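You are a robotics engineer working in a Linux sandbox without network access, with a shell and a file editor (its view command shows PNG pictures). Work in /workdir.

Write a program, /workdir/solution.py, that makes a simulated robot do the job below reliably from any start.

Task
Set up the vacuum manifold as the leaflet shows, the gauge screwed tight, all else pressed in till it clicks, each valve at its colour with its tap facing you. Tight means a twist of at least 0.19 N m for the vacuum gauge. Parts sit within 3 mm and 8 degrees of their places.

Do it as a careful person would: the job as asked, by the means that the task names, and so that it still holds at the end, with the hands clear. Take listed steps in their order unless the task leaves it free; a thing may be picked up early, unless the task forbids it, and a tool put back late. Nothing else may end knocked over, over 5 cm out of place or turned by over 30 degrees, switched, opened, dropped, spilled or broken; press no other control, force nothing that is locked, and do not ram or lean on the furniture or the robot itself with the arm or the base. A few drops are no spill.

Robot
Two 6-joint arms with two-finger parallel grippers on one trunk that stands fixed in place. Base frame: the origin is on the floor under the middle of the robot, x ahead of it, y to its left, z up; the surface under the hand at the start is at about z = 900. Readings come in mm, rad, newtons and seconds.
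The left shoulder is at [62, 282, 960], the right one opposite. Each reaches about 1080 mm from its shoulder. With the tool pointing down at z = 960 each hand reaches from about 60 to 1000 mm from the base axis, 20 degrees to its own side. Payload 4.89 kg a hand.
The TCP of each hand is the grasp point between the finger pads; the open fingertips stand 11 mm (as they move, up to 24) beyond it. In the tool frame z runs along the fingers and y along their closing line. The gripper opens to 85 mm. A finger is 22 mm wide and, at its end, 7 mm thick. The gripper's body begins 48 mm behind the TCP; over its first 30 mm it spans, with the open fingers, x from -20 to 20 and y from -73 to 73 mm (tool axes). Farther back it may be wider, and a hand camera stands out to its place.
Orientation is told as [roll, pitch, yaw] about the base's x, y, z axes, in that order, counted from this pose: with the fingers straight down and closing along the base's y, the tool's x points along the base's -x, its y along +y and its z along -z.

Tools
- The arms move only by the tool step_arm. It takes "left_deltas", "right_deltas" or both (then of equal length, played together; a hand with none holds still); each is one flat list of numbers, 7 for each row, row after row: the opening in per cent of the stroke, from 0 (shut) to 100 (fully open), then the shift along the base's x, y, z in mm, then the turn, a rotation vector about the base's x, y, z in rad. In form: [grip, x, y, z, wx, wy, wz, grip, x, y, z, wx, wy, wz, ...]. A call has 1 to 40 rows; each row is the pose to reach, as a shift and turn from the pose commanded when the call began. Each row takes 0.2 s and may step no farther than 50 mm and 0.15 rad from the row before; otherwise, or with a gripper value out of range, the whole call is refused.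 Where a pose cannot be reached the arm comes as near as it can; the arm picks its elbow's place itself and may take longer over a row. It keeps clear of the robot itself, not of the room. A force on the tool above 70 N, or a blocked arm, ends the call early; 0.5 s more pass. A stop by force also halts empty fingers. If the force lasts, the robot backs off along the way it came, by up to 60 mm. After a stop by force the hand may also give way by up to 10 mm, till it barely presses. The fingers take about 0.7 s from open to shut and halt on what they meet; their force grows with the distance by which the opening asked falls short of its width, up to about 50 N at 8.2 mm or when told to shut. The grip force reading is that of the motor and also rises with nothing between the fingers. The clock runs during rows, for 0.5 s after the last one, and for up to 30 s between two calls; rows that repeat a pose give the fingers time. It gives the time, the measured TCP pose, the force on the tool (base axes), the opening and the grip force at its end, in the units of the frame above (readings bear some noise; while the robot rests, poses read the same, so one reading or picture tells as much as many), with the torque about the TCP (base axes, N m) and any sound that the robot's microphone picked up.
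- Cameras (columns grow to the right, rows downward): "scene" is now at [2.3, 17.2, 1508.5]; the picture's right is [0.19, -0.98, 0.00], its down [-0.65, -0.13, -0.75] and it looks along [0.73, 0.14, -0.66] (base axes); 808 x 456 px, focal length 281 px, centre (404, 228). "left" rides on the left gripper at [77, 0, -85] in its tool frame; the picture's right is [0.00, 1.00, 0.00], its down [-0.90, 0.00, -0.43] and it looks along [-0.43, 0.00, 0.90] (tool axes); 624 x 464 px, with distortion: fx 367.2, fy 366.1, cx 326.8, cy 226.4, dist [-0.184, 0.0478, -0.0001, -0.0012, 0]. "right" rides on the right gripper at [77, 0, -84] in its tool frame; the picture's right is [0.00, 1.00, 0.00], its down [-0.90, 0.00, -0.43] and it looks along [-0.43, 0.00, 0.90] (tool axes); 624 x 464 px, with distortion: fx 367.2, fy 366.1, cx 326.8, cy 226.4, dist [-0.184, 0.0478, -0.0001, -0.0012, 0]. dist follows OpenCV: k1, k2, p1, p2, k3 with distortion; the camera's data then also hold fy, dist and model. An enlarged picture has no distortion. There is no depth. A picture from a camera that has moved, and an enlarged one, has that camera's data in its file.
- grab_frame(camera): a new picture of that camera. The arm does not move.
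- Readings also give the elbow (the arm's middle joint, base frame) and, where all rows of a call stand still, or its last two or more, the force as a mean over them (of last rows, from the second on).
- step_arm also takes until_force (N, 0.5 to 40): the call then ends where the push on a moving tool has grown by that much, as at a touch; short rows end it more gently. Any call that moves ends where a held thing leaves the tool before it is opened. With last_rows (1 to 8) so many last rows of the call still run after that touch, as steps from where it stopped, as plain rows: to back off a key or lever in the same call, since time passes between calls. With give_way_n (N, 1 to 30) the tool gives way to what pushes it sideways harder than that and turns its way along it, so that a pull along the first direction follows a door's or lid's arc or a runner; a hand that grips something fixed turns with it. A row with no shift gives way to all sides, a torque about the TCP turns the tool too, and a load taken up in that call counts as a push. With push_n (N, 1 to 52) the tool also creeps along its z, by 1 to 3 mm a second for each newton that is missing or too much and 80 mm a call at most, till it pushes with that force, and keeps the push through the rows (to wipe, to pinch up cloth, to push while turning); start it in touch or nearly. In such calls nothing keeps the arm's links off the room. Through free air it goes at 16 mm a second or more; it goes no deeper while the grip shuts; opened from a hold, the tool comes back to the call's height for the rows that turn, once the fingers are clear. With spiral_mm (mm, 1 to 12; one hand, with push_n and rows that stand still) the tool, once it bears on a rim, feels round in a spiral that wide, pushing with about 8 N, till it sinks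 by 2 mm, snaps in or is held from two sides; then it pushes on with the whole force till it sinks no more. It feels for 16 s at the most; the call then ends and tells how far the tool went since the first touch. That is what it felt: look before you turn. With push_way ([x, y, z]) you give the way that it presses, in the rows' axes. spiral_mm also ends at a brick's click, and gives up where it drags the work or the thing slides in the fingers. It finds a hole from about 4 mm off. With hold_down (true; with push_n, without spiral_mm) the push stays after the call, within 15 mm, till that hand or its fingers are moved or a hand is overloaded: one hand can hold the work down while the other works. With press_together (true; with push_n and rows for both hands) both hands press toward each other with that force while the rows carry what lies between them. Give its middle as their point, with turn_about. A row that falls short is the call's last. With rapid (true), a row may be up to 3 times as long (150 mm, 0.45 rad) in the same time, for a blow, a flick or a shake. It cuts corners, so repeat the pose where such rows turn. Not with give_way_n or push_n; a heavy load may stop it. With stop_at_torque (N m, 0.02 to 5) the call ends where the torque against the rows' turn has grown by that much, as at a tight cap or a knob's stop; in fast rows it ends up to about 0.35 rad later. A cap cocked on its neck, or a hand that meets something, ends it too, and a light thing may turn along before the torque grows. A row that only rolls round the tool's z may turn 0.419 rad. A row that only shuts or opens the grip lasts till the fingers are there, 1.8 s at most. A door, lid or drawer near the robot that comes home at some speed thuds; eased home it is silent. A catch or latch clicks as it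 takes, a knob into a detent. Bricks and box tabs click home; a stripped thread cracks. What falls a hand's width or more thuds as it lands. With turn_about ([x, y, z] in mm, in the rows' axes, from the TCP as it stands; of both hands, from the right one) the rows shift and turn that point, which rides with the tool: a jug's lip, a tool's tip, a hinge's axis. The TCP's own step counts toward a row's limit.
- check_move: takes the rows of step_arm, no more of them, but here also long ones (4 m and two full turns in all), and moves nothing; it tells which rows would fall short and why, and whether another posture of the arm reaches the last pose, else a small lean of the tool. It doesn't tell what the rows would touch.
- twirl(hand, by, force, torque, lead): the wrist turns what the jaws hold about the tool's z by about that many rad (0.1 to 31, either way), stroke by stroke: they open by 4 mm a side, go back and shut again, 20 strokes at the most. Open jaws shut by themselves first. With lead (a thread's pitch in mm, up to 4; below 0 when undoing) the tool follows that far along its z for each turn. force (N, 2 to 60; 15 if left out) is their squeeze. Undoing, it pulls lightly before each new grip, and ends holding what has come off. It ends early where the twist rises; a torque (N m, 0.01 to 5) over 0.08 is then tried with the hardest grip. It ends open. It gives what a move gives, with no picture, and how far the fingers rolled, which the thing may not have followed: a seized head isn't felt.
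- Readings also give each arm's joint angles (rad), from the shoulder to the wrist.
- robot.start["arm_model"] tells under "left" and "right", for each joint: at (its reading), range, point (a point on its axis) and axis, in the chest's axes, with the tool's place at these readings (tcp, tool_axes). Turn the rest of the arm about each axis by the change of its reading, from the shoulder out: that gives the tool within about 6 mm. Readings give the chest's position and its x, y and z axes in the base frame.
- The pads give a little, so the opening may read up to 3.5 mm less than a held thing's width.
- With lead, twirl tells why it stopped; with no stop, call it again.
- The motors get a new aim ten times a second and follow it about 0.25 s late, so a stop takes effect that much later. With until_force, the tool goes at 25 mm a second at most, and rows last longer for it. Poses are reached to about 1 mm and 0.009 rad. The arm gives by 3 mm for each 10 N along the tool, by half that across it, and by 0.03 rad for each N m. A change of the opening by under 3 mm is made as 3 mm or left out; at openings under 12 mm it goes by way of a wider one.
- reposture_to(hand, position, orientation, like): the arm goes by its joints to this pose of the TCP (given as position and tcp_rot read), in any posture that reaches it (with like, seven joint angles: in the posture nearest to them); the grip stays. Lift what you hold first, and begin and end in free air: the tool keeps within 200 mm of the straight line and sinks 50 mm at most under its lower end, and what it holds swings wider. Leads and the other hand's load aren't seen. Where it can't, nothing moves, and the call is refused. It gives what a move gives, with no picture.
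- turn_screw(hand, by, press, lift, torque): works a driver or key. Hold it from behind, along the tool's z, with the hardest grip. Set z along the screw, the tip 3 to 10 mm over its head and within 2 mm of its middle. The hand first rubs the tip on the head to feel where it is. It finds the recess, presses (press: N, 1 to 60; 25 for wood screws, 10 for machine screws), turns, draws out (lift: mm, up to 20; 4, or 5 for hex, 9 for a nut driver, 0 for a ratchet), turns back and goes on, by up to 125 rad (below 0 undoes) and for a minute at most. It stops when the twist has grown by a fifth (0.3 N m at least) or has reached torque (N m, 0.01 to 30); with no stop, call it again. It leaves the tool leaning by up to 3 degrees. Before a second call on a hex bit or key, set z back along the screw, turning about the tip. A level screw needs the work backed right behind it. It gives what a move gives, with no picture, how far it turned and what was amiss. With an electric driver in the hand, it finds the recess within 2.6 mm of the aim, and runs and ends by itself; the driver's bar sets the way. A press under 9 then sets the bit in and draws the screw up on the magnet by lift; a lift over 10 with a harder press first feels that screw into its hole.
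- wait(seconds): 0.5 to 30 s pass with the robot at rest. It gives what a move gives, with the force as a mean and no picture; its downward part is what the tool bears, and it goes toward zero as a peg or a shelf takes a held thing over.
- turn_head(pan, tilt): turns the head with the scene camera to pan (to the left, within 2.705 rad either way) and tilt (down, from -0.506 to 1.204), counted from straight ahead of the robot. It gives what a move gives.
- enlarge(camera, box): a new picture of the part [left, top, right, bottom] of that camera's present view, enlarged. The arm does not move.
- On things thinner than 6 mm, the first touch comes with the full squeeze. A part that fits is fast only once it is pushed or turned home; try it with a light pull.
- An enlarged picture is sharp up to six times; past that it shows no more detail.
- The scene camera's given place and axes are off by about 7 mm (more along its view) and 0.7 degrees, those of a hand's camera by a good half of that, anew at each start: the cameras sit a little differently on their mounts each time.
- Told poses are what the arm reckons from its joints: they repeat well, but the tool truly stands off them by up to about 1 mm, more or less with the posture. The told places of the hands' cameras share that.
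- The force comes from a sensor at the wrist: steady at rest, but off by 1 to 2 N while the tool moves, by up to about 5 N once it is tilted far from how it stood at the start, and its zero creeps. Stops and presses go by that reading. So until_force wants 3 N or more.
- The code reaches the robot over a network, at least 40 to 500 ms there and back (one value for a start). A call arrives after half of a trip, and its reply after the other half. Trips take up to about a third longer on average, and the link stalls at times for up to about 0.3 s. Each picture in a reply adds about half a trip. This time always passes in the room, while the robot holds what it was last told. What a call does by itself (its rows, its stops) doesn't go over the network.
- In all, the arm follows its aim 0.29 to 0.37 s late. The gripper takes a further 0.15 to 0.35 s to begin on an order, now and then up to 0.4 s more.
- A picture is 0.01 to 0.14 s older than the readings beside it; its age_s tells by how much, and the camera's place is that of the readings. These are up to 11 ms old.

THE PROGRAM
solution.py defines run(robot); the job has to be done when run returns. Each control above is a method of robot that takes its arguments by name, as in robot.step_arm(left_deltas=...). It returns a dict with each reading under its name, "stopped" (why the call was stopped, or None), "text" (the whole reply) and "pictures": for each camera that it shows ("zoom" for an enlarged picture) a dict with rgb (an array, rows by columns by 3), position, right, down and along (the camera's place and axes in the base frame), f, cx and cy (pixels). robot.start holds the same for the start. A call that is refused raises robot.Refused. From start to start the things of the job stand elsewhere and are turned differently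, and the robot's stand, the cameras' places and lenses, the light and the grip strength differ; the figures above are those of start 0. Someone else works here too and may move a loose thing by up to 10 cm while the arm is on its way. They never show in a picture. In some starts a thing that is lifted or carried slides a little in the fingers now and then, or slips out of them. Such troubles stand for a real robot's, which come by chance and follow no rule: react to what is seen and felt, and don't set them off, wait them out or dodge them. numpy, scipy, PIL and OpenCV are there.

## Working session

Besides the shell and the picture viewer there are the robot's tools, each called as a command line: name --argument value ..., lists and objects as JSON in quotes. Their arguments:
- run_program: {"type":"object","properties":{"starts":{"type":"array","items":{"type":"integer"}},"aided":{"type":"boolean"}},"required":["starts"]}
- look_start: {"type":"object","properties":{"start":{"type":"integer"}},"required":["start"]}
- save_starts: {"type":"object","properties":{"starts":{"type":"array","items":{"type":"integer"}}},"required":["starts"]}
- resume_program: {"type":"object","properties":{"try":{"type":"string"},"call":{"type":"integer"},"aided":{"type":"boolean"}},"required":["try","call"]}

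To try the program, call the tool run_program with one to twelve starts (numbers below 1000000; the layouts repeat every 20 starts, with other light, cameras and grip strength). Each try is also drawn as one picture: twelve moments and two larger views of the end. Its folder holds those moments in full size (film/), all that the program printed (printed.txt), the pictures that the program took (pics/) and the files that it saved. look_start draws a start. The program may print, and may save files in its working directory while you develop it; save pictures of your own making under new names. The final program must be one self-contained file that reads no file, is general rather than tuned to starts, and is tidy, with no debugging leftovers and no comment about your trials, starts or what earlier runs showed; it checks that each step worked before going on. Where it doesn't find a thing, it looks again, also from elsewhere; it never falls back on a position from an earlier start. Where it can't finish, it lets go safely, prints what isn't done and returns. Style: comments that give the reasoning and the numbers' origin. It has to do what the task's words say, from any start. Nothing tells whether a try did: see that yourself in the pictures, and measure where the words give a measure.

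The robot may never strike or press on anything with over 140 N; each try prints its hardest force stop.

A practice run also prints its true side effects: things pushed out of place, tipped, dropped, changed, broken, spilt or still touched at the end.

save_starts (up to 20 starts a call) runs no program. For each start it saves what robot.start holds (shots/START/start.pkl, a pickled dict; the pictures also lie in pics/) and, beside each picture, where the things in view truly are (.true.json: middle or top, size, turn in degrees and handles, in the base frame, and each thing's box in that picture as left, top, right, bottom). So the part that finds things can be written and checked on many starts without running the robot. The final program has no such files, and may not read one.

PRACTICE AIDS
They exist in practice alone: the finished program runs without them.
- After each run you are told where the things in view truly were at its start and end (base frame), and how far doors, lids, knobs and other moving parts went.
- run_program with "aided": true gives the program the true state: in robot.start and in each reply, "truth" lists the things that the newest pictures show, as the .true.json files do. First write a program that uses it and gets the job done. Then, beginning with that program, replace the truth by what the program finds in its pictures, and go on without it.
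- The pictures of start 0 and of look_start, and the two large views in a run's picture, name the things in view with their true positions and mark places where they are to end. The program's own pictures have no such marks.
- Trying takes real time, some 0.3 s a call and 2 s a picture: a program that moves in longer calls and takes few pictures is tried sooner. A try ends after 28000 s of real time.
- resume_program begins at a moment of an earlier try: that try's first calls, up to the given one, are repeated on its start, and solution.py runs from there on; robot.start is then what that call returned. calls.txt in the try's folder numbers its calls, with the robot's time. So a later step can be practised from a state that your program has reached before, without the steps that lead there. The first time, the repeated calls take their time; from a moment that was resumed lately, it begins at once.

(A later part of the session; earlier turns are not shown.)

```bash
cd /workdir && cat src/00_doc.py src/25_things.py src/40_arm.py
```

```text
"""Set up the vacuum manifold in the leaflet's order: gauge, stoppers, valves, columns.

Seeing.  The cameras give no depth, so each thing is a small model of rods and blocks whose
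edges are fitted to enlarged pictures.  The hand cameras are first calibrated on their own
finger pads and on the manifold.

Fetching.  A standing part is taken round its top.  A lying one is pinched at its tip by the
right hand and passed to the left, which then has it round its top as well.

Fastening.  Over its seat, the held part and the manifold are seen by the same camera, so that
most errors drop out.  The tip is felt into its hole.  Push fits are pressed till they click;
the gauge is turned till the wrist reads the twist.  A last look checks height and turn.

Mishaps.  A check that fails raises Trouble.  The step then begins again with a fresh look at
the whole bench, which also finds what has been moved or dropped.
"""
# ---------------------------------------------------------------------------
# The things of the job.  Sizes come from fitting these shapes to close-ups.
# ---------------------------------------------------------------------------
# The leaflet's order of the ports, from the end away from the gauge.
PORT_COLOURS = ("red", "yellow", "black", "green", "blue", "black")

# Manifold: the origin is the middle of the row of ports, at their tops; x points
# away from the side with the dots, which is the side that faces the robot.
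PORTS = [vec(0, 100 - 40 * i, 0) for i in range(6)]
BOSS = vec(0, -149, 0)
MANIFOLD_HEIGHT = 60
MANIFOLD = ([Rod(-12, 0, 7.5, at=p, rims=(1,)) for p in PORTS] + [Ring(p, 4.56) for p in PORTS]
            + [Ring(p + (-21, 0, -11.8), 6.45, c) for p, c in zip(PORTS, PORT_COLOURS)]
            + [Rod(-12, 0, 10.4, at=BOSS, rims=(1,)), Ring(BOSS, 6.66)])
# Boxes round its body, its hose barb and its two feet.
MANIFOLD_BULK = ([Block((-34, -169, -70), (27, 127, -12)), Block((-9, -192, -70), (1, -160, -28))]
                 + [Block((-54, y, -70), (46, y + 30, -52)) for y in (-157, 92)])

# A way to take a part: the point between the pads and their closing line (None for
# any line across the axis), the width there, a cost against better ways, and where
# on the pads the point may lie: off their middle, and up from their ends.
Hold = collections.namedtuple("Hold", "point line width cost offsets depths",
                              defaults=(0.0, (0, -3.5, 3.5, -7, 7), (5.5, 4.0, 2.5, 1.0)))
# The pinch of a lying part's tip.  The pads' edge stays 2.3 mm from the shoulder: four
# times the error with which camera and arm together place it.
TIP_PINCH = Hold((0, 0, -5), None, 5.6, 0.0, (8.3,))
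BY_TIP = TIP_PINCH._replace(cost=1.5, offsets=(-8.3, 8.3))  # the same, either way round


class Part:
    """A kind of part.  Its origin is at its shoulder, with z up; the tip (or the
    gauge's thread) reaches 9 mm below that."""

    def __init__(self, name, shapes, length, width, bite, signs, mark, pinch, holds, rests, least, sure):
        self.name, self.shapes, self.length = name, shapes, length
        self.width, self.bite = width, bite  # held round its top: the width, and how far down
        self.signs = signs  # for each telling colour, the least and most that shows, in mm2
        self.mark = mark  # about the middle of what has those colours
        self.pinch, self.holds = pinch, holds  # a hold that leaves its top free, and any others
        self.rests = rests  # the ways it may lie or stand
        # The agreement that counts as a find, and one that no wrong pose of it reaches.
        self.least, self.sure = least, sure
        self.grain = max(1.2, width / 20)  # mm between the poses that a search tries
        self.hull = hull(shapes, 3)
        self.trunk = max((s for s in shapes if isinstance(s, Rod)), key=lambda rod: rod.high - rod.low)

    def foot(self, T):
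        """Height of its lowest point."""
        return apply(T, self.hull)[:, 2].min()

    def middle(self, T):
        return apply(T, (0, 0, (self.length - TIP) / 2))


TIP = 9
YAWS = np.radians(np.arange(0, 360, 15))
# The round bodies feel twelve-sided: pads that shut on them roll them to these lines.
FLATS = [rot(yaw * Z) @ X for yaw in YAWS[1::2]]
ON_END = [np.eye(3), DOWN]


def lying(rolls, tilts):
    return [rot(yaw * Z) @ rot(math.radians(90 - tilt) * Y) @ rot(math.radians(90 + roll) * Z)
            for yaw in YAWS for roll in rolls for tilt in tilts]


def tip(colour):
    return Rod(-TIP, 0, 2.66, 2.97, colour, rims=(0,))


def valve(colour):
    """The tap points along x.  Lying flat, a valve rests on one end of the handle,
    with the tap 15 degrees above level; on a rim it takes other rolls and tilts.  Tap down,
    it rests on the handle alone, or on the handle and one of its own ends."""
    shapes = [tip("white"), Rod(0, 32, 7, colour="white"), Ring((0, 0, 32), 4.65),
              Rod(-9, -5.5, 4.8, colour=colour, axis=X, at=(0, 0, 11), rims=(0,)),
              Rod(5.5, 12, 4.8, colour=colour, axis=X, at=(0, 0, 11), rims=()),
              Block((12, -11, 7.5), (18, 11, 14.5), 1.0, colour)]
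    holds = [Hold((0, 0, 28.5), None, 14), Hold((0, 0, 11.5), Z, 41, 1.0),
             Hold((4.5, 0, 11), X, 27, 1.5), BY_TIP]
    # The handle's upper end stands out even where the body is hemmed in.
    holds += [Hold((15, y, 11), Z, 7, 2.0, depths=(2.5, 1.0, 0.0)) for y in (-8, 8)]
    rests = (lying((-10, 15, 50, 90, 130, 165, 190), (0, -18, 18)) + lying((270,), (0, -32, 43))
             + [rot(yaw * Z) @ R for yaw in YAWS for R in ON_END])
    return Part(f"{colour} valve", shapes, length=32, width=14, bite=13, signs={colour: (30, 900)},
                mark=vec(13, 0, 11), pinch=TIP_PINCH, holds=holds, rests=rests, least=0.42, sure=0.65)


VALVES = {colour: valve(colour) for colour in PORT_COLOURS if colour != "black"}
STOPPER = Part(
    "stopper", [tip("black"), Rod(0, 16, 6.9, colour="black"), Rod(16, 18, 6.9, 5.5, rims=(1,))],
    length=18, width=13.8, bite=11, signs={"black": (30, 900)}, mark=vec(0, 0, 7), pinch=TIP_PINCH,
    holds=[Hold((0, 0, 8), None, 13.8), Hold((0, 0, 4.5), Z, 27, 1.0), BY_TIP]
    # Corner to corner, no more askew than the pads' friction holds with ease.
    + [Hold((1.3 * side, 0, 4.5), rot(side * 0.3 * Y) @ Z, 28.1, 1.8) for side in (-1, 1)],
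    rests=lying((0,), (0, -20, 20)) + ON_END, least=0.42, sure=0.58)
# Clear plastic, through which the two edges of its filter show.  The thin lip round
# its mouth is seen, but the pads shut on the tube as if it weren't there.
COLUMN = Part(
    "column", [tip(None), Rod(0, 5, 6, 9.5, rims=(0,)), Rod(5, 60, 9.5, rims=(0,), clear=2),
               Ring((0, 0, 12), 8.3), Ring((0, 0, 16), 8.3),
               Ring((0, 0, 58), 11.2), Ring((0, 0, 60), 11.2), Ring((0, 0, 60), 8.3)],
    length=60, width=18.4, bite=22, signs={"mauve": (12, 400)}, mark=vec(0, 0, 14),
    pinch=Hold((0, 0, 14), None, 18.4),
    holds=[Hold((0, 0, z), None, 18.4, 0.01 * abs(z - 32)) for z in (12, 32, 54)],
    rests=lying((0,), (0, -25, 25, 45, 65)) + ON_END, least=0.39, sure=0.52)
# Toppled, it rests on the rims of its thread and case, 41 degrees above level, or on its
# side; against a fixture it takes any tilt.
GAUGE = Part(
    "gauge", [Rod(-TIP, 0, 4.85, colour="brass", rims=(0,)), Rod(0, 11.8, 8.5, colour="brass", rims=(0,)),
              Rod(11.8, 33.6, 23.5, clear=1.5),
              Ring((0, 0, 33.8), 21.2, "white"), Patch(Ring((0, 0, 11.8), 18).edges(None, 8)[0], "dark"),
              Patch(Ring((0, 0, 23), 22.3).edges(None, 8)[0], "dark")],
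    length=34, width=47.6, bite=18, mark=vec(0, 0, 23),
    signs={"white": (800, 2600), "black": (350, 4000), "brass": (100, 500)},
    pinch=Hold((0, 0, -2), None, 18, 0.0, (0,)), holds=[Hold((0, 0, 24), None, 47.6)],
    rests=lying((15,), (0, 41, 20, 65, -22, -45, -68)) + ON_END, least=0.37, sure=0.55)
KIT = {GAUGE: 1, STOPPER: 2, COLUMN: 4, **dict.fromkeys(VALVES.values(), 1)}  # how many of each


def frame(*corners, inset=0.0):
    """Lines round a polygon, each ending `inset` short of its corners."""
    corners = np.array(corners, float)
    return [Line(a + inset * unit(b - a), b - inset * unit(b - a))
            for a, b in zip(corners, np.roll(corners, 1, 0))]


# What is only in the way.  The origins of these lie on the tray's floor, but the
# leaflet's: it is an A3 board that leans back by 30 degrees from its lower right corner.
TRAY_FLOOR = 4  # above the bench


def tray_border(out):
    x, y = 150 + out, 420 + out
    return frame((x, y, 4), (x, -y, 4), (-x, -y, 4), (-x, y, 4), inset=18)


# The colours on either side tell the rim's outer edge from its inner one.
TRAY = tray_border(0) + [Patch(outline(tray_border(out), None, 30)[0], colour)
                         for out, colour in ((-4, "tray"), (4, "white"))]
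HOLDER = ([Block((-55, -75, 0), (55, 75, 16))]
          + [Ring((x, y, 16), 3.4) for x in (-35, 35) for y in (-55, 0, 55)])
RACK = [Block((-55, -80, 0), (55, 80, 34))]
COLUMN_HOLES = [shift(x, y, 34) for x in (-35, 35) for y in (0, 50)]
RACKED_AT = {COLUMN: 13, GAUGE: 34}  # heights of their shoulders in the rack
LEAFLET = frame((0, 0, 0), (0, 420, 0), (150, 420, 260), (150, 0, 260))


def fingertips(width):
    """How far the fingertips stand beyond the TCP: each finger swings on a 57.5 mm
    link, which stands 37 mm out and 44 mm ahead when the hand is open."""
    return 11 + math.sqrt(57.5 ** 2 - (37 - (STROKE - width) / 2) ** 2) - 44


def pads(width):
    """The edges of the two pads that the hand's camera sees best (tool frame)."""
    end, lines = fingertips(width), []
    for side in (-1, 1):
        for a, b in (((-11, 0, -34), (-11, 0, -5)), ((11, 6.6, -35), (11, 6.6, -5)),
                     ((10.4, .7, -2.6), (10.4, 5.6, -2.6)), ((11, 2.2, -37.4), (11, 6.2, -37.4))):
            lines.append(Line(*[(x, side * (width / 2 + y), end + z) for x, y, z in (a, b)]))
    return lines


def fingers(width):
    """Boxes round both fingers: the pad, its back, and the links that slope out from it."""
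    end, inner = fingertips(width), width / 2
    spans = ((11, inner, inner + 7, end - 38, end), (7.5, inner + 7, inner + 15, end - 38, end - 6),
             (14, inner + 3, min(inner + 34, 74), end - 54, end - 36),
             (14, inner, min(inner + 42, 74), end - 70, end - 54),
             (20, 0, max(64, inner + 31), -90, min(end - 62, -45)))
    return [Block((-x, side * y0, z0), (x, side * y1, z1)) for x, y0, y1, z0, z1 in spans for side in (-1, 1)]


WRIST = [Rod(-142, -70, 37.5), Block((40, -22, -125), (100, 22, -72))]  # body and camera
# ---------------------------------------------------------------------------
# The arms: reach, motion, fingers and cameras.
# ---------------------------------------------------------------------------
STROKE = 85.3
# The hand camera as it is meant to sit; Hand.mount holds how it really sits.
MOUNT = pose(axes_from(vec(-0.43, 0, 0.903), Y), (77, 0, -84.3))
TOUCH = 4.0  # N: just above the noise of a moving tool
BENCH_HEIGHT = 900  # as the robot's description has it, till the manifold is measured


class Trouble(Exception):
    """A step didn't work; the caller may look again and retry."""


class Link:
    """The robot's controls, with the newest readings kept."""

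    def __init__(self, robot):
        self.robot, self.start, self.readings = robot, robot.start, dict(robot.start)
        self.clicked = False  # whether the microphone has picked up a push fit going home

    def call(self, name, **arguments):
        try:
            reply = getattr(self.robot, name)(**arguments)
        except self.robot.Refused as reason:
            raise Trouble(f"{name} was refused: {reason}")
        self.readings.update(reply)
        self.clicked |= bool(re.search("heard:.*(snap|click)", reply["text"]))
        return reply


class Chain:
    """One arm's kinematics, from the model that the robot gives."""

    def __init__(self, start, side):
        model = start["arm_model"][side]
        self.used = [i for i, (low, high) in enumerate(model["range"]) if high > low]
        chest = pose(np.array(start["chest axes"], float).T, start["chest position"])
        self.home = np.array(model["at"])[self.used]
        self.range = np.array(model["range"])[self.used]
        self.points = apply(chest, np.array(model["point"])[self.used])
        self.axes = unit(np.array(model["axis"])[self.used] @ chest[:3, :3].T)
        self.tool = chest @ pose(np.array(model["tool_axes"]).T, model["tcp"])
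        self.roll_sense = np.sign(self.axes[5] @ self.tool[:3, 2])

    def forward(self, joints):
        """The tool's pose, and each joint's point and axis."""
        T, points, axes = np.eye(4), [], []
        for point, axis, change in zip(self.points, self.axes, joints - self.home):
            points.append(apply(T, point))
            axes.append(T[:3, :3] @ axis)
            R = rot(axis * change)
            T = T @ pose(R, point - R @ point)
        return T @ self.tool, np.array(points), np.array(axes)

    def solve(self, goal):
        """Joint angles for a pose, in the posture of the start, or None.  The last
        joint only rolls the tool, so five joints place and aim it first."""
        joints = self.home.copy()
        for _ in range(40):
            T, points, axes = self.forward(joints)
            # 200 mm per rad weighs the aim like the position: it is the hand's length.
            error = np.r_[goal[:3, 3] - T[:3, 3], 200 * (goal[:3, 2] - T[:3, 2])]
            if norm(error) < 0.5:
                roll = heading(T[:3, :3].T @ goal[:3, 0])
                joints[5] = wrap(joints[5] + self.roll_sense * roll)
                return joints
            J = np.c_[np.cross(axes, T[:3, 3] - points), 200 * np.cross(axes, T[:3, 2])][:5].T
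            change = np.linalg.solve(J.T @ J + 25 * np.eye(5), J.T @ error)
            joints[:5] += change * min(1, 0.4 / np.abs(change).max())
        return None

    def outward(self, point):
        """The level direction from the arm's foot to a point."""
        return unit((point - self.points[0]) * (1, 1, 0))

    def reaches(self, goal):
        """Whether a pose is reached with room to spare: the model is good to 6 mm,
        which an elbow bent by 0.3 rad covers, and a wrist near straight would flip."""
        joints = self.solve(goal)
        return (joints is not None and joints[2] > 0.3 and math.sin(joints[4]) > 0.35
                and np.all(np.abs(joints - self.range.mean(1)) < np.ptp(self.range, axis=1) / 2 - 0.1))


class Hand:
    def __init__(self, link, side):
        self.link, self.side = link, side
        self.chain = Chain(link.start, side)
        # It waits in front of its own shoulder, higher than anything on the bench.  The box
        # holds the other arm as that waits: hand, wrist and forearm.
        outside = 1 if side == "left" else -1
        self.parking = upright(vec(390, 470 * outside, BENCH_HEIGHT + 310))
        self.other_arm = (shift(390, -470 * outside, BENCH_HEIGHT + 310),
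                          [Block((-550, 80 * outside, -25), (45, -160 * outside, 320))])
        self.lens = link.start["pictures"][side]
        self.mount, self.white = MOUNT, bench_white(self.lens["rgb"])
        self.aim = self.tool  # the pose last commanded: rows count from it
        self.opening, self.pad_sights = STROKE, []
        self.part = self.grasp = None  # what it holds, and that part's pose in the tool's frame

    def read(self, name):
        return np.array(self.link.readings[f"{self.side}_{name}"], float)

    @property
    def tool(self):
        return pose(Rotation.from_euler("xyz", self.read("tcp_rot")).as_matrix() @ DOWN,
                    self.read("position"))

    @property
    def width(self):
        return float(self.read("gripper_width"))

    @property
    def empty(self):
        """Fingers that get within 1.5 mm of the opening asked hold nothing."""
        return self.width < self.opening + 1.5

    def rows(self, poses):
        """These poses as step_arm takes them."""
        grip, rows = np.clip(100 * self.opening / STROKE, 0, 100), []
        for T in poses:
            rows += [grip, *(T[:3, 3] - self.aim[:3, 3]), *rotvec(T[:3, :3] @ self.aim[:3, :3].T)]
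        return {f"{self.side}_deltas": [float(value) for value in rows]}

    def play(self, poses, **options):
        """One call of step_arm through these poses."""
        reply = self.link.call("step_arm", **self.rows(poses), **options)
        self.aim = self.tool if reply["stopped"] else poses[-1]
        return reply

    def can_follow(self, poses):
        """Ask the robot, which knows its own body better than the model does.  The last joint
        is kept as it is for this, so that no row turns by over half a circle."""
        asked, now = [], self.read("joint angles")[self.chain.used[5]]
        for T in poses[::-math.ceil(len(poses) / 40)][::-1]:  # 40 rows at most
            joints = self.chain.solve(T)
            asked.append(T if joints is None else T @ turn(self.chain.roll_sense * (now - joints[5]) * Z))
        return "fall short" not in self.link.call("check_move", **self.rows(asked))["text"]

    def path(self, stops, stride):
        """Poses along straight ways through these stops.  The tool rolls the way
        round that keeps the last joint inside its range."""
        poses = []
        for start, goal in zip([self.aim, *stops], stops):
            swing = unit(np.cross(start[:3, 2], goal[:3, 2])) * angle(start[:3, 2], goal[:3, 2])
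            roll = heading((rot(swing) @ start[:3, :3]).T @ goal[:3, 0])
            first, last = self.chain.solve(start), self.chain.solve(goal)
            if first is not None and last is not None:
                needed = self.chain.roll_sense * (last[5] - first[5])
                roll += 2 * math.pi * round((needed - roll) / (2 * math.pi))
            way = goal[:3, 3] - start[:3, 3]
            count = math.ceil(max(norm(way) / stride, math.hypot(norm(swing), roll) / 0.135) - 1e-6)
            poses += [pose(rot(t * swing) @ start[:3, :3] @ rot(t * roll * Z), start[:3, 3] + t * way)
                      for t in (np.arange(count) + 1) / max(count, 1)]
        return poses

    def move(self, *stops, stride=40.0):
        """Go through free air; `stride` is mm per row of 0.2 s."""
        poses = self.path(stops, stride) + [stops[-1]] * 2
        for first in range(0, len(poses), 22):  # 22 rows stay under half a turn
            reply = self.play(poses[first:first + 22])
            if reply["stopped"]:
                raise Trouble(f"the {self.side} arm was stopped: {reply['stopped']}")
        if norm(self.tool[:3, 3] - stops[-1][:3, 3]) > 5:
            self.aim = self.tool
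            raise Trouble(f"the {self.side} arm fell short of its goal")

    def feel(self, goal, force=TOUCH, stride=2.0):
        """Go slowly, and stop at a touch.  Tells whether there was one."""
        poses = self.path([goal], max(stride, norm(goal[:3, 3] - self.aim[:3, 3]) / 36))
        return bool(self.play(poses + [goal], until_force=force)["stopped"])

    def approach(self, goal):
        """Go down among things, any of which may have been moved since it was seen."""
        start = self.aim
        if self.feel(goal, 6.0, 5.0):
            self.back_off(start)
            raise Trouble(f"the {self.side} hand met something on its way")

    def back_off(self, *stops):
        """After a touch.  Empty fingers first open a little, as they may have wedged
        something between them, and would carry it off."""
        if not self.part:
            self.grip(self.opening + 6)
        self.move(*stops, stride=10)

    def grip(self, opening):
        self.opening = min(opening, STROKE)
        self.play([self.aim] * 2)

    def clasp(self, width):
        """Shut on a thing of about this width with the lightest squeeze, some 20 N.  The steps
        are just over the 3 mm that are the least the fingers make."""
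        for opening in [*np.arange(width - 3, 9, -3.2), 0]:
            self.grip(opening)
            if not self.empty:
                return

    def look(self, at=None, span=None):
        """A picture from the hand's camera, whole or `span` mm wide about a point."""
        height, width = self.lens["rgb"].shape[:2]
        box = vec(0, 0, width, height)
        if at is not None:
            point = apply(inv(self.tool @ self.mount), at)
            flat = point[:2] / max(point[2], 30)
            pixel = (vec(self.lens["cx"], self.lens["cy"])
                     + self.lens["f"] * flat * (1 + self.lens["dist"][0] * min(flat @ flat, 0.6)))
            # Past six times there is no more detail.
            half = box[2:] / 2 * np.clip(self.lens["f"] * span / max(point[2], 30) / width, 1 / 6, 1)
            pixel = np.clip(pixel, half, box[2:] - half)
            box = np.r_[pixel - half, pixel + half]
        reply = self.link.call("enlarge", camera=self.side, box=box.tolist())
        view = View(reply["pictures"]["zoom"], self.tool @ self.mount, self.white)
        # The pads look a little thicker than they read; their edges mustn't count as a part's.
        view.tool, view.screens = self.tool, [(self.tool, fingers(max(self.width - 1.2, 0)))]
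        return view

    def see_pads(self):
        """Find roughly how the camera really sits from the pads, whose place is known.
        A wide and a narrow opening together fix its distance as well as its direction."""
        self.pad_sights = []
        for opening in (14, 60):
            self.grip(opening)
            view = self.look(apply(self.tool, (0, 0, 5)), opening + 60)
            view.camera, view.screens = self.mount, []
            self.pad_sights.append((view, pads(self.width)))
        _, offset = search(*self.pad_sights[1], [np.eye(4)], grid((10, 10, 14), 0.8), 0.8)[0]
        self.mount = inv(offset) @ self.mount
        self.calibrate([], np.eye(4))

    def calibrate(self, views, manifold):
        """Fit the camera's mount to the pads and to views of the manifold: seen from
        near and far, that fixes the camera's aim, which the pads alone leave open by
        half a degree.  Gives the worst agreement and the manifold's pose."""
        def mount(x):
            return self.mount @ step6(x)

        sights = [(view, shapes, lambda x: inv(mount(x))) for view, shapes in self.pad_sights]
        sights += [(view, MANIFOLD, lambda x, T=view.tool: inv(T @ mount(x)) @ nudged(manifold, x[6:]))
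                   for view in views]
        slack = np.r_[3, 3, 3, 0.006, 0.006, 0.006, on_surface(5, 0.02, 5)]
        x, scores = fit(sights, np.zeros(12), lambda x: x / slack, (3, 2, 1.5, 1, 0.7, 0.5, 0.4, 0.4)[
            0 if views else 2:], gap=0.8)
        self.mount = mount(x)
        return min(scores), nudged(manifold, x[6:])


def upright(point, yaw=0.0):
    """Tool pose with the fingers straight down; at yaw 0 the camera is on the robot's side."""
    return pose(rot(yaw * Z) @ DOWN, point)
```

```bash
cd /workdir && cat src/60_plan.py src/50_bench.py; cat dev/x15.py dev/wrap.py; diff /tmp/src_v3/25_things.py src/25_things.py
```

```text
# ---------------------------------------------------------------------------
# Planning: clear ways, places to look from, and grasps.
# ---------------------------------------------------------------------------
HOVER = 55  # how far back the hand stops for a last look


def up(T, mm):
    return shift(0, 0, mm) @ T


def back(T, mm):
    """A tool pose drawn back along its fingers."""
    return T @ shift(0, 0, -mm)


def arm_room(hand, T, obstacles):
    """Room round the forearm and the wrist, which are at most 58 mm in radius."""
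    joints = hand.chain.solve(T)
    if joints is None:
        return np.inf
    points = hand.chain.forward(joints)[1]
    spine = np.concatenate([between(a, b, 30) for a, b in zip(points[2:5], points[3:])] + [points[2:]])
    return clearance(obstacles + [hand.other_arm], spine).min() - 58


def arm_clears(hand, T, obstacles):
    """Whether the arm has room at a pose, and as it draws back from there."""
    return all(arm_room(hand, back(T, mm), obstacles) > 12 for mm in (0, HOVER))


def within_reach(hand, T):
    """T, drawn toward the arm's foot as far as the arm needs."""
    inward = -hand.chain.outward(T[:3, 3])
    return next((shift(mm * inward) @ T for mm in range(0, 300, 20)
                 if hand.chain.reaches(shift(mm * inward) @ T)), T)


def travel(hand, goal, bench):
    """Go to a pose by a way that is clear of all that is known, and high enough to
    pass over loose things that aren't: the tallest stands 73 mm above the tray."""
    obstacles = bench.obstacles()
    points = hull(fingers(max(hand.width, hand.opening)) + WRIST, 12)
    if hand.part:
        points = np.r_[points, apply(hand.grasp, hand.part.hull)]
    ways = [[goal]] if norm(goal[:3, 3] - hand.aim[:3, 3]) < 60 else []
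    for height in bench.floor + vec(85, 130, 175, 220, 300):
        ways.append([within_reach(hand, up(T, max(0, height - apply(T, points)[:, 2].min())))
                     for T in (hand.aim, goal)] + [goal])
    for stops in ways:
        poses = hand.path(stops, 25) + [goal]
        room = [min(clearance(obstacles, apply(T, points)).min(), arm_room(hand, T, obstacles))
                for T in [hand.aim] + poses]
        if min(room) > min(12, room[0] - 1, max(room[-1] - 1, 2)) and hand.can_follow(poses):
            if len(stops) > 1 and stops[-2][2, 3] > goal[2, 3] + 5:
                hand.move(*stops[:-1])
                return hand.approach(goal)
            return hand.move(*stops)
    raise Trouble(f"there is no clear way for the {hand.side} arm")


def vantage(hand, bench, point, distance, yaw=0.0, lean=0.0):
    """A tool pose whose camera looks at a point from this distance.  At yaw 0 it looks
    from the robot's side.  The tool leans, or turns, further where the arm needs it."""
    obstacles = bench.obstacles()
    points = hull(fingers(hand.opening) + WRIST, 12)
    outward = hand.chain.outward(point)
    for extra, spin in itertools.product((0, 0.2, 0.4, 0.6), (0, -0.5, 0.5)):
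        R = rot(extra * np.cross(outward, Z)) @ rot((yaw + spin) * Z) @ rot(-lean * Y) @ DOWN
        T = pose(R, point - R @ apply(hand.mount, (0, 0, distance)))
        if (hand.chain.reaches(T) and arm_room(hand, T, obstacles) > 15
                and clearance(obstacles, apply(T, points)).min() > 15):
            return T
    raise Trouble(f"the {hand.side} hand has no place to look from")


# A planned grasp: its cost, the tool's pose, the part's width there, and the opening
# to come with: 3.5 mm to spare on each side, and not under 12 mm, as smaller openings
# go by way of a wider one.
class Grasp(collections.namedtuple("Grasp", "cost tool width")):
    @property
    def opening(self):
        return max(self.width + 7, 12.5)


LEANS = np.radians((0, -15, 15, -30, 30))


def grasps(place, holds):
    """All the ways to take a part by these holds.  Leaning the tool, and taking the
    part near a pad's edge, each add to the cost."""
    axis = place[:3, 2]
    for hold in holds:
        point, reach = apply(place, hold.point), fingertips(hold.width)
        if hold.line is not None:
            lines = [place[:3, :3] @ hold.line]
        elif abs(axis[2]) > 0.8:
            lines = [place[:3, :3] @ line for line in FLATS[:6]]
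        else:
            lines = [rot(lean * axis) @ unit(np.cross(axis, Z)) for lean in LEANS]
        for line, lean, side in itertools.product(lines, LEANS, (1, -1)):
            z = rot(lean * line) @ unit(line[2] * line - Z)
            R = axes_from(z, side * np.cross(line, z))
            if angle(z, -Z) < 0.7:
                for offset, depth in itertools.product(hold.offsets, hold.depths):
                    cost = hold.cost + 2 * angle(z, -Z) + 0.08 * abs(offset) + 0.3 * (hold.depths[0] - depth)
                    yield Grasp(cost, pose(R, point - R @ (offset, 0, reach - depth)), hold.width)


@functools.lru_cache(None)
def finger_points(width, opening):
    """Points on the hand at an opening, with the fingers as long as at this width."""
    boxes = fingers(opening)
    points = np.r_[hull(boxes[:2], 3), hull(boxes[2:4], 4), hull(boxes[4:] + WRIST, 9)]
    return points + (fingertips(width) - fingertips(opening)) * Z


def best_grasp(hand, bench, part, place, candidates):
    """The cheapest grasp that the arm reaches and that leaves room round the fingers."""
    ground, others = bench.ground(), bench.obstacles(without=(part, place), ground=False)
    body = apply(place, hull(part.shapes, 1.5))

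    def weighed(grasp):
        """A small cost on turning keeps the choice from flipping between looks.  Where a grasp
        went wrong, its like costs much more, and any other by the same hand a little more."""
        T, cost = grasp.tool, grasp.cost + 0.1 * angle(grasp.tool[:3, 0], hand.aim[:3, 0])
        for failed in bench.failed_near(hand, T[:3, 3]):
            cost += 2.0 if abs(T[:3, 1] @ failed[:3, 1]) > 0.98 else 0.5
        return grasp._replace(cost=cost)

    best = None
    for grasp in sorted(map(weighed, candidates), key=lambda grasp: grasp.cost):
        if best and grasp.cost >= best.cost:
            break
        T, points = grasp.tool, finger_points(grasp.width, grasp.opening)
        if clearance(ground, apply(T, points)).min() < 0.7:
            continue
        room = clearance(others, apply(T, points)).min()
        if room < 0.3:
            continue
        # A stretched arm can't come in straight from the whole height.
        cost = grasp.cost + 1.2 * max(0, 3.5 - room) + 3 * (not hand.chain.reaches(back(T, HOVER)))
        if best and cost >= best.cost:
            continue
        # Nothing of the part but the place of the hold may meet the shutting fingers.
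        if clearance([(T, fingers(grasp.width + 2.4) + fingers(grasp.opening))], body).min() < 0.3:
            continue
        way = np.concatenate([apply(back(T, mm), points) for mm in (8, 18, 35)])
        if (clearance(others, way).min() > min(room, 2) - 0.3 and hand.chain.reaches(T)
                and hand.chain.reaches(back(T, 18)) and arm_clears(hand, T, others + ground)):
            best = grasp._replace(cost=cost)
    return best


# ---------------------------------------------------------------------------
# What is known of the bench, and finding it in pictures.
# ---------------------------------------------------------------------------
GOOD_FIT = 0.42  # between the agreement of false and of true fits
CLOSE = 190  # mm from the camera, at which the fingers still clear all that stands on the tray


def level(x, y, z, yaw=0.0):
    return pose(rot(yaw * Z), (x, y, z))


def on_surface(shift_mm, turn_rad, height_mm=0.5):
    """Slack of a thing that stands level."""
    return vec(shift_mm, shift_mm, height_mm, 0.002, 0.002, turn_rad)


def find_level(view, shapes, near, reach, yaws, tolerance, height_mm=0.5):
    """Search for a thing that stands level, within `reach` (x, y) of a pose."""
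    ranked = search(view, shapes, [near @ turn(yaw * Z) for yaw in yaws],
                    grid((*reach, 0), tolerance), tolerance, gap=3 * tolerance)
    return best_of(refine(view, shapes, guess, on_surface(tolerance * 2, 0.05, height_mm),
                          2 * tolerance, gap=tolerance) for _, guess in ranked[:3])


class Bench:
    def __init__(self):
        self.tray = self.manifold = self.holder = self.rack = self.leaflet = None
        self.fitted = {}  # name: (part, pose in the manifold's frame)
        self.loose = []  # (part, pose) as last seen
        self.phantoms = []  # (part, pose) of finds that a closer look didn't bear out
        self.failures = []  # (hand, tool pose) where taking or laying down a part went wrong

    @property
    def floor(self):
        return self.tray[2, 3]

    def places(self, part):
        return [T for p, T in self.loose if p is part]

    def others(self, part, place):
        """The loose parts but this one; those of one kind are told apart by their places."""
        return [(p, T) for p, T in self.loose
                if p is not part or KIT[part] > 1 and norm(p.middle(T) - p.middle(place)) > 12]

    def note(self, part, place):
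        self.loose = self.others(part, place) + [(part, place)]

    def forget(self, part, place):
        self.loose = self.others(part, place)

    @contextlib.contextmanager
    def trying(self, hand, tool):
        try:
            yield
        except Trouble:
            self.failures.append((hand, tool))
            raise

    def failed_near(self, hand, point):
        return [T for culprit, T in self.failures if culprit is hand and norm((T[:3, 3] - point)[:2]) < 40]

    def off_tray(self, point):
        """How far a point lies outside the tray's edge; below 0 inside."""
        return (np.abs(apply(inv(self.tray), point))[:2] - (150, 420)).max()

    def believes(self, view, part, place, score):
        """Whether a fit is good enough.  Where one proved false before, it has to be sure, or
        come from close by.  A clear column shows a fifth fainter on the white bench than on
        the tray, but there it has no labels or rims to be taken for."""
        middle = part.middle(place)
        doubted = norm(view.camera[:3, 3] - middle) > CLOSE + 30 and any(
            p is part and norm(p.middle(T) - middle) < 8 and T[:3, 2] @ place[:3, 2] > 0.9
            for p, T in self.phantoms)
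        faint = part is COLUMN and self.off_tray(middle) > 30
        return score > (part.sure if doubted else part.least) * (0.8 if faint else 1)

    def in_rack(self, part, place):
        if part not in RACKED_AT or self.rack is None or place[2, 2] < 0.65:
            return False
        x, y, z = apply(inv(self.rack) @ place, -TIP * Z)
        return RACK[0].distance(vec(x, y, 17)) < 0 and z < RACK[0].high[2] - 4

    def racked(self):
        return [(part, T) for part, T in self.loose if self.in_rack(part, T)]

    def on_manifold(self, place):
        return place[2, 2] > 0.9 and place[2, 3] > self.manifold[2, 3] - 4

    def assembly(self):
        """The manifold's shapes, with the round trunks of the parts that are on it."""
        return MANIFOLD + [Rod(part.trunk.low, part.trunk.high, part.trunk.radii[0], at=T[:3, 3], rims=(1,))
                           for part, T in self.fitted.values()]

    def fixtures(self):
        """(pose, solids) of what is large enough to hide a part or to carry it."""
        found = [(self.manifold, MANIFOLD_BULK), (self.holder, solids(HOLDER)), (self.rack, RACK)]
        return [(T, shapes) for T, shapes in found if T is not None]

    def screens(self):
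        return (self.fixtures() + self.board()
                + [(self.manifold @ T, part.shapes) for part, T in self.fitted.values()])

    def ground(self):
        return [(self.tray, [Block((-150, -420, -99), (150, 420, 0)),
                             Block((-2000, -2000, -99), (2000, 2000, -TRAY_FLOOR))])]

    def board(self):
        """The leaflet with the wedge under it."""
        if self.leaflet is None:
            return []
        return [(self.leaflet @ turn(math.pi / 6 * Y), [Block((0, 0, 0), (120, 420, 302))])]

    def obstacles(self, without=None, ground=True):
        """(pose, solids) of all that the arms must keep off."""
        fixed = [Block((sx * 145, -420, -9), (sx * 150, 420, 8)) for sx in (-1, 1)]
        fixed += [Block((-150, sy * 415, -9), (150, sy * 420, 8)) for sy in (-1, 1)]
        fixed += [Block((222, -2000, -99), (900, 2000, 700))]  # the shelf and all under it
        found = [(self.tray, fixed)] + self.screens() + self.ground() * ground
        if self.manifold is not None:
            found.append((self.manifold, [Block((-8, -160, -20), (8, 108, 0))]))
        return found + [(T, p.shapes) for p, T in (self.others(*without) if without else self.loose)]

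    def levels(self, part, R, point_at):
        """Heights at which a part, turned like this, may have its lowest point: on a surface,
        upright in one of the holder's holes or, being a long column, across the parts on the
        manifold.  `point_at` tells where the part would be for each height."""
        outside = self.off_tray(point_at(self.floor))
        found = [self.floor] * bool(outside < 20) + [self.floor - TRAY_FLOOR] * bool(outside > -5)
        for T, (body, *_) in self.fixtures():
            rises = [0]
            if T is self.holder and R[2, 2] > 0.9:
                rises += [-TIP]
            if T is self.manifold and part is COLUMN:
                rises += [12, 21, 30, 39]  # from the ports' tops to the valves'
            for height in apply(T, body.high)[2] + np.array(rises):
                if body.distance(vec(*apply(inv(T), point_at(height))[:2], body.high[2])) < 8:
                    found.append(height)
        return found

    def within_bounds(self, point):
        """Whether a point is on the open bench, short of the shelf."""
        x, y, _ = apply(inv(self.tray), point)
        return -400 < x < 215 and abs(y) < 650

    def plausible(self, view, part, place):
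        """Whether a part would show fairly whole there, and not be inside a fixture, have
        its tip in the bench, or lean steeply with nothing to lean on.  A column has no
        colour to go by, so half of one would fit any straight edge."""
        body = apply(place, part.hull[part.hull[:, 2] >= 0])
        room = clearance(self.fixtures(), body).min()
        propped = part is GAUGE or part in VALVES.values() and place[2, 0] < -0.6  # on its case or tap
        steep = 0.55 < abs(place[2, 2]) < 0.97 and not (propped and -0.65 < place[2, 2] < 0.75)
        return (room > -4 and (room < 5 or not steep)
                and apply(place, -TIP * Z)[2] > self.floor - TRAY_FLOOR - 1
                and view.shows(apply(inv(view.camera), body)).mean() > (0.85 if part is COLUMN else 0.55))

    def resting(self, view, part, pixel):
        """The poses in which a part may rest with its mark at a pixel."""
        poses = []
        for R in part.rests:
            mark = R @ part.mark
            poses += [pose(R, view.at_height(pixel, height + mark[2] - part.foot(pose(R))) - mark)
                      for height in self.levels(part, R, lambda z: view.at_height(pixel, z + 12))]
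        return poses

    def guesses(self, view, part, pixel):
        """Rough poses, best first, of a part that was sighted at a pixel."""
        # The patch's middle may be nearly half the part's width from its mark.
        ranked = search(view, part.shapes, self.resting(view, part, pixel),
                        grid((0.45 * part.width, 0.45 * part.width, 0), part.grain), part.grain)
        return (T for score, T in ranked if score > 0.15 and self.plausible(view, part, T))

    def settle(self, view, part, guess):
        """Fit a part to a view, knowing that it rests on something."""
        heights = self.levels(part, guess, lambda z: part.middle(guess))
        height = min(heights, key=lambda z: abs(z - part.foot(guess)))
        doubt = 4 if height > self.manifold[2, 3] - 4 else 0.3
        score, place = refine(view, part.shapes, guess, vec(4, 4, 4, 0.2, 0.2, 0.2), 2.1 * part.grain,
                              belief=lambda T: [(part.foot(T) - height) / doubt])
        return score * self.plausible(view, part, place), place

    def sightings(self, view, part):
        """Pixels at which a telling colour of a loose part shows on the bench.  The
        manifold's holes and dots don't count, nor do the parts on it or in the rack."""
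        taken = list(apply(self.manifold, [BOSS] + PORTS + [p + (-21, 0, -12) for p in PORTS]))
        for other, T in self.racked() + [(p, self.manifold @ T) for p, T in self.fitted.values()]:
            taken += list(apply(T, between(0 * Z, other.length * Z, 10)))
        if part in RACKED_AT:  # their colours are also found on the other parts
            taken += [apply(T, other.mark) for other, T in self.loose if other is not part]
        for colour, sizes in part.signs.items():
            for pixel in view.blobs(colour, self.floor, *sizes):
                heights = self.levels(part, DOWN, lambda z: view.at_height(pixel, z + 12))
                tops = [view.at_height(pixel, z + 12) for z in heights]
                if (self.within_bounds(tops[0]) and view.shows(apply(inv(view.camera), tops)).any()
                        and all(norm(view.at_height(pixel, p[2]) - p) > 11 for p in taken)):
                    yield pixel

    def known(self, view, part, pixel):
        """Poses of the known parts that account for a sighting."""
        marks = [(apply(T, part.mark), T) for T in self.places(part)]
        return [T for mark, T in marks if norm(view.at_height(pixel, mark[2]) - mark) < 11 + part.width / 5]

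    def spot(self, view, part, pixel):
        """(agreement, pose) of the part at a sighting."""
        guesses = itertools.islice(self.guesses(view, part, pixel), 6)
        return best_of(self.settle(view, part, T) for T in guesses)


def find_racked(view, part, rack):
    """(agreement, pose) of each part of this kind that may stand in the rack."""
    cells = [rack @ shift(cell + (0, 0, RACKED_AT[part])) for cell in grid((40, 60, 0), 20)]
    found = []
    for _, guess in search(view, part.shapes, cells, grid((10, 10, 0), 1.0), 1.0)[:12]:
        # A few edges that peep out beside a finger would match anything.
        top = apply(inv(view.camera) @ guess, part.trunk.ends[1].edges(None, 3)[0])
        if view.shows(top).mean() > 0.5 and all(norm(guess[:3, 3] - T[:3, 3]) > 20 for _, T in found):
            found.append(fit_standing(view, part, guess))
    return found


def find_wedged(view, hole):
    """(agreement, pose) of a column that has fallen back into a hole and stuck there askew:
    the more it leans, the less deep it gets."""
    poses = [hole @ turn(yaw * Z) @ turn(lean * Y) @ shift(0, 0, 28 * lean - 25)
             for yaw in YAWS for lean in np.arange(0.25, 0.8, 0.1)]
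    return best_of(refine(view, COLUMN.shapes, guess, vec(2, 2, 2, 0.1, 0.1, 0.1), 3)
                   for _, guess in search(view, COLUMN.shapes, poses, grid((3, 3, 3), 1.5), 1.2)[:3])


def fit_standing(view, part, guess):
    """Fit a part that stands in a hole.  One that was knocked may lean by up to 8 degrees;
    then only its top fits, so that stays while leans are tried.  They have to be plainly better."""
    slack, top = vec(3, 3, 0.6, 0.015, 0.015, 0.05), shift(part.length * Z)
    score, place = refine(view, part.shapes, guess, slack, 3)
    if 0.6 * part.least < score < part.sure:
        erect = pose(axes_from(Z, place[:3, 0]), (place @ top)[:3, 3])
        better = best_of(refine(view, part.shapes, erect @ turn(lean * line) @ inv(top), slack, 2)
                         for lean in (0.07, 0.14) for line in FLATS)
        if better[0] > score + 0.05:
            return better
    return score, place


def clearance(obstacles, points):
    """Each point's distance from the nearest obstacle."""
    nearest = np.full(points.shape[:-1], np.inf)
    flat = points.reshape(-1, 3)
    centre = flat.mean(0)
    radius = norm(flat - centre).max()
    for T, shapes in obstacles:
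        back = inv(T)
        near = [s for s in solids(shapes) if s.distance(apply(back, centre)) < radius + 70]
        local = apply(back, points) if near else None
        for shape in near:
            nearest = np.minimum(nearest, shape.distance(local))
    return nearest


# drag each loose stopper and two valves once; then fit both stoppers
def main(robot):
    j=Job(robot); b=j.bench
    persist('look',j.get_ready); j.hunt(STOPPER,2,OUTLOOKS)
    todo=[(p,T) for p,T in b.loose if p is STOPPER]+[(p,T) for p,T in b.loose if p in VALVES.values() and T[2,2]<.8][:2]
    for p,T in todo:
        try:
            j.drag_out(p,[T]); tr=[(x['centre'],x['tilt']) for x in j.link.readings.get('truth') or [] if p.name.split()[0] in x['name']]
            say('!! DRAG',desc(p,T),'->',[desc(p,U) for U in b.places(p) if norm(U[:3,3]-T[:3,3])<70])
        except Trouble as e: say('!! FAIL',desc(p,T),e); j.feel_hands()
    j.clear_hands()
# ---- development wrapper (not part of the solution) ----
import pickle,time,traceback,sys
np.set_printoptions(precision=2,suppress=True,linewidth=200)
LOG=dict(views=[],fits=[]); N=[0]; DEPTH=[0]; JOB=[None]
def say(*a): print(f"{N[0]:3d} {JOB[0].link.readings['time_s']:6.1f}"+' '*DEPTH[0],*a,flush=True)
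_call=Link.call
def call(self,name,**k):
    r=_call(self,name,**k); N[0]+=1
    if r.get('stopped') or 'heard' in r['text']:
        h='left' if 'left_deltas' in k or k.get('hand')=='left' else 'right'
        say('  .',name,h,(r.get('stopped') or '').replace('the force on the tool changed by as much as was asked','touch')[:75].replace('; the commanded pose is',''),[l for l in r['text'].split('\n') if 'heard' in l],r[h+'_position'],r[h+'_wrist_force'])
    return r
Link.call=call
_look=Hand.look
def look(self,at=None,span=None):
    v=_look(self,at,span); v.n=N[0]; LOG['views'].append(dict(n=v.n,side=self.side,tool=v.tool,camera=v.camera,white=v.white,width=self.width,truth=self.link.readings.get('truth'))); return v
Hand.look=look
def nameof(shapes):
    for k,p in [(p.name,p.shapes) for p in [*VALVES.values(),STOPPER,COLUMN,GAUGE]]+[('manifold',MANIFOLD),('tray',TRAY),('holder',HOLDER),('rack',RACK),('leaflet',LEAFLET)]:
        if p is shapes or p[0] is shapes[0] and len(p)<len(shapes): return k
_refine=refine
def refine(view,shapes,guess,*a,**k):
    s,T=_refine(view,shapes,guess,*a,**k)
    who=sys._getframe(1).f_code.co_name
    LOG['fits'].append(dict(n=getattr(view,'n',0),name=nameof(shapes),score=s,T=T,guess=guess,who=who,camera=view.camera,screens=[(P,[dict(t=type(x).__name__,**x.__dict__) if isinstance(x,Block) else None for x in sh]) for P,sh in view.screens]))
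    if who not in ('settle','find_racked') and not (who=='<genexpr>' and nameof(shapes) in ('tray','rack','holder','leaflet','manifold',None)):
        say('  fit',who,nameof(shapes),f'{s:.2f}',T[:3,3],'d',T[:3,3]-guess[:3,3],np.degrees(rotvec(T[:3,:3]@guess[:3,:3].T)).round(1))
    return s,T
def traced(cls,name,show=None):
    f=getattr(cls,name)
    def g(self,*a,**k):
        say(name,*[getattr(x,'side',getattr(x,'name',x if isinstance(x,(str,int)) else '')) for x in a]); DEPTH[0]+=1
        try: r=f(self,*a,**k)
        except Trouble as e:
            if not getattr(e,'said',0): say('!!',e); e.said=1
            raise
        finally: DEPTH[0]-=1
        if show: show(self,r,*a)
        return r
    setattr(cls,name,g)
def desc(p,T): return f"{p.name[:3]}{np.round(p.middle(T)).astype(int)}t{math.degrees(angle(T[:3,2],Z)):.0f}"
for n_ in 'drag_out set_up find_rack find_holder seek take take_top finish sits_wrong lay_down hand_over fetch line_up find_manifold enter press_home screw_tight take_racked recover fit_part'.split():
    if hasattr(Job,n_): traced(Job,n_)
traced(Job,'find_leaflet',lambda s,r:say('  leaflet',None if s.bench.leaflet is None else (s.bench.leaflet[:3,3],round(math.degrees(heading(s.bench.leaflet[:3,0])),1))))
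_spot=Bench.spot
def spot(self,view,part,pixel):
    s,T=_spot(self,view,part,pixel); s>0.3 and say('  spot',f'{s:.2f}',desc(part,T)); return s,T
Bench.spot=spot
_cal=Hand.calibrate
def cal(self,views,m):
    r=_cal(self,views,m); d=inv(MOUNT)@self.mount; say('  cal',f'{r[0]:.2f}',d[:3,3],np.degrees(rotvec(d[:3,:3])),r[1][:3,3]); return r
Hand.calibrate=cal
_bg=best_grasp
def best_grasp(hand,bench,part,place,c):
    t=time.process_time(); g=_bg(hand,bench,part,place,c)
    say('  grasp',hand.side,None if not g else f"c{g.cost:.2f} w{g.width} lean{math.degrees(angle(g.tool[:3,2],-Z)):.0f} yaw{math.degrees(heading(-g.tool[:3,0])):.0f} {g.tool[:3,3]}",f'{time.process_time()-t:.1f}s'); return g
_gr=Hand.grip
def gr(self,o):
    _gr(self,o); o==0 and say('  shut',self.side,self.width,self.read('gripper_force'),self.read('wrist_force'))
Hand.grip=gr
_cl=Scout.check_load
def cl(self,hand):
    _cl(self,hand); say('  load',f'w{hand.width}',hand.grasp[:3,3],'axis',hand.grasp[:3,2],'tap',hand.grasp[:3,0])
Scout.check_load=cl
_fp=Job.do_step
def fp(self,name,part,seat,attempt):
    dump(self,f's{N[0]}.pkl'); say('STEP',name,attempt,[desc(*e) for e in self.bench.loose]); _fp(self,name,part,seat,attempt)
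Job.do_step=fp
_en=Job.enter
def en(self,hand,home,*a):
    say('  home',home[:3,3]); r=_en(self,hand,home,*a); say('  entered',hand.tool[:3,3]-home[:3,3],hand.read('wrist_force')); self._home=home; return r
Job.enter=en
_ph=Job.press_home
def ph(self,hand,home):
    P=[]; pl=hand.play
    def play(*a,**k):
        r=pl(*a,**k); P.append(f"{hand.tool[2,3]-home[2,3]:.1f}:{hand.read('wrist_force')[2]:.0f}"+'*'*('heard' in r['text'])+'!'*bool(r['stopped'])); return r
    hand.play=play
    try: return _ph(self,hand,home)
    finally: del hand.play; say('  press',hand.part and hand.part.name,*P)
Job.press_home=ph
traced(Job,'nip_up',lambda s,r,h:say('  twist',round(r,2),h.tool[:3,3]))
PARTS={p.name:p for p in [*VALVES.values(),STOPPER,COLUMN,GAUGE]}
def dump(job,name='state.pkl'):
    b=job.bench
    pickle.dump(dict(start={k:(v if k!='pictures' else {c:dict(p,rgb=np.ones(p['rgb'].shape,np.uint8)*200 if 0 else p['rgb'][::1] if c!='scene' else None) for c,p in v.items()}) for k,v in job.link.start.items() if k!='truth'},n=N[0],bench={k:getattr(b,k) for k in 'tray manifold holder rack leaflet'.split()},loose=[(p.name,T) for p,T in b.loose],fitted={k:(p.name,T) for k,(p,T) in b.fitted.items()},
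        hands={h.side:dict(mount=h.mount,white=h.white,aim=h.aim,opening=h.opening,part=h.part and h.part.name,grasp=h.grasp) for h in (job.left,job.right)}),open(name,'wb'))
def restore(robot,path):
    d=pickle.load(open(path,'rb')); now=robot.start
    class R_:
        start=d['start']
        def __getattr__(s,k): return getattr(robot,k)
    job=Job(R_()); job.link.readings.update(now); JOB[0]=job; N[0]=d['n']; job.bench.__dict__.update(d['bench'])
    job.bench.loose=[(PARTS[n],T) for n,T in d['loose']]; job.bench.fitted={k:(PARTS[n],T) for k,(n,T) in d['fitted'].items()}
    for h in (job.left,job.right): h.__dict__.update(d['hands'][h.side]); h.part=PARTS.get(h.part)
    return job
_init=Scout.__init__
def init(self,robot): _init(self,robot); JOB[0]=self
Scout.__init__=init
_run=run
def main(robot): _run(robot)
def run(robot):
    out=sys.stdout; sys.stdout=open('log.txt','w')
    try: main(robot)
    except Exception: traceback.print_exc(file=sys.stdout)
    pickle.dump(LOG,open('dbg.pkl','wb')); sys.stdout.close(); sys.stdout=out
    L=open('log.txt').read().split('\n'); print('\n'.join([l[:120] for l in L if '!!' in l or 'Error' in l or 'Not done' in l][-7:])); print('cpu',round(time.process_time()))
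_mv=Hand.move
def mv(self,*stops,**k):
    try: return _mv(self,*stops,**k)
    except Trouble as e:
        if 'short' in str(e): say('  SHORT goal',stops[-1][:3,3],stops[-1][:3,2],'at',self.tool[:3,3],'joints',self.read('joint angles'),'model',self.chain.solve(stops[-1]),self.link.readings['text'][:300].replace('\n',' | '))
        raise
Hand.move=mv
_cf=Hand.can_follow
def cf(self,poses):
    r=_cf(self,poses)
    if not r: say('  CANT',self.side,self.aim[:3,3],poses[-1][:3,3],poses[-1][:3,2],self.link.readings['text'][:200])
    return r
Hand.can_follow=cf
94,96c94,95
<     # Corner to corner.  At 0.6 rad askew the pads' friction only just holds it: a last resort.
<     + [Hold((1.3 * side, 0, 4.5), rot(side * skew * Y) @ Z, width, cost)
<        for side in (-1, 1) for skew, width, cost in ((0.3, 28.1, 1.8), (0.6, 26.8, 4.0))],
---
>     # Corner to corner, no more askew than the pads' friction holds with ease.
>     + [Hold((1.3 * side, 0, 4.5), rot(side * 0.3 * Y) @ Z, 28.1, 1.8) for side in (-1, 1)],
```

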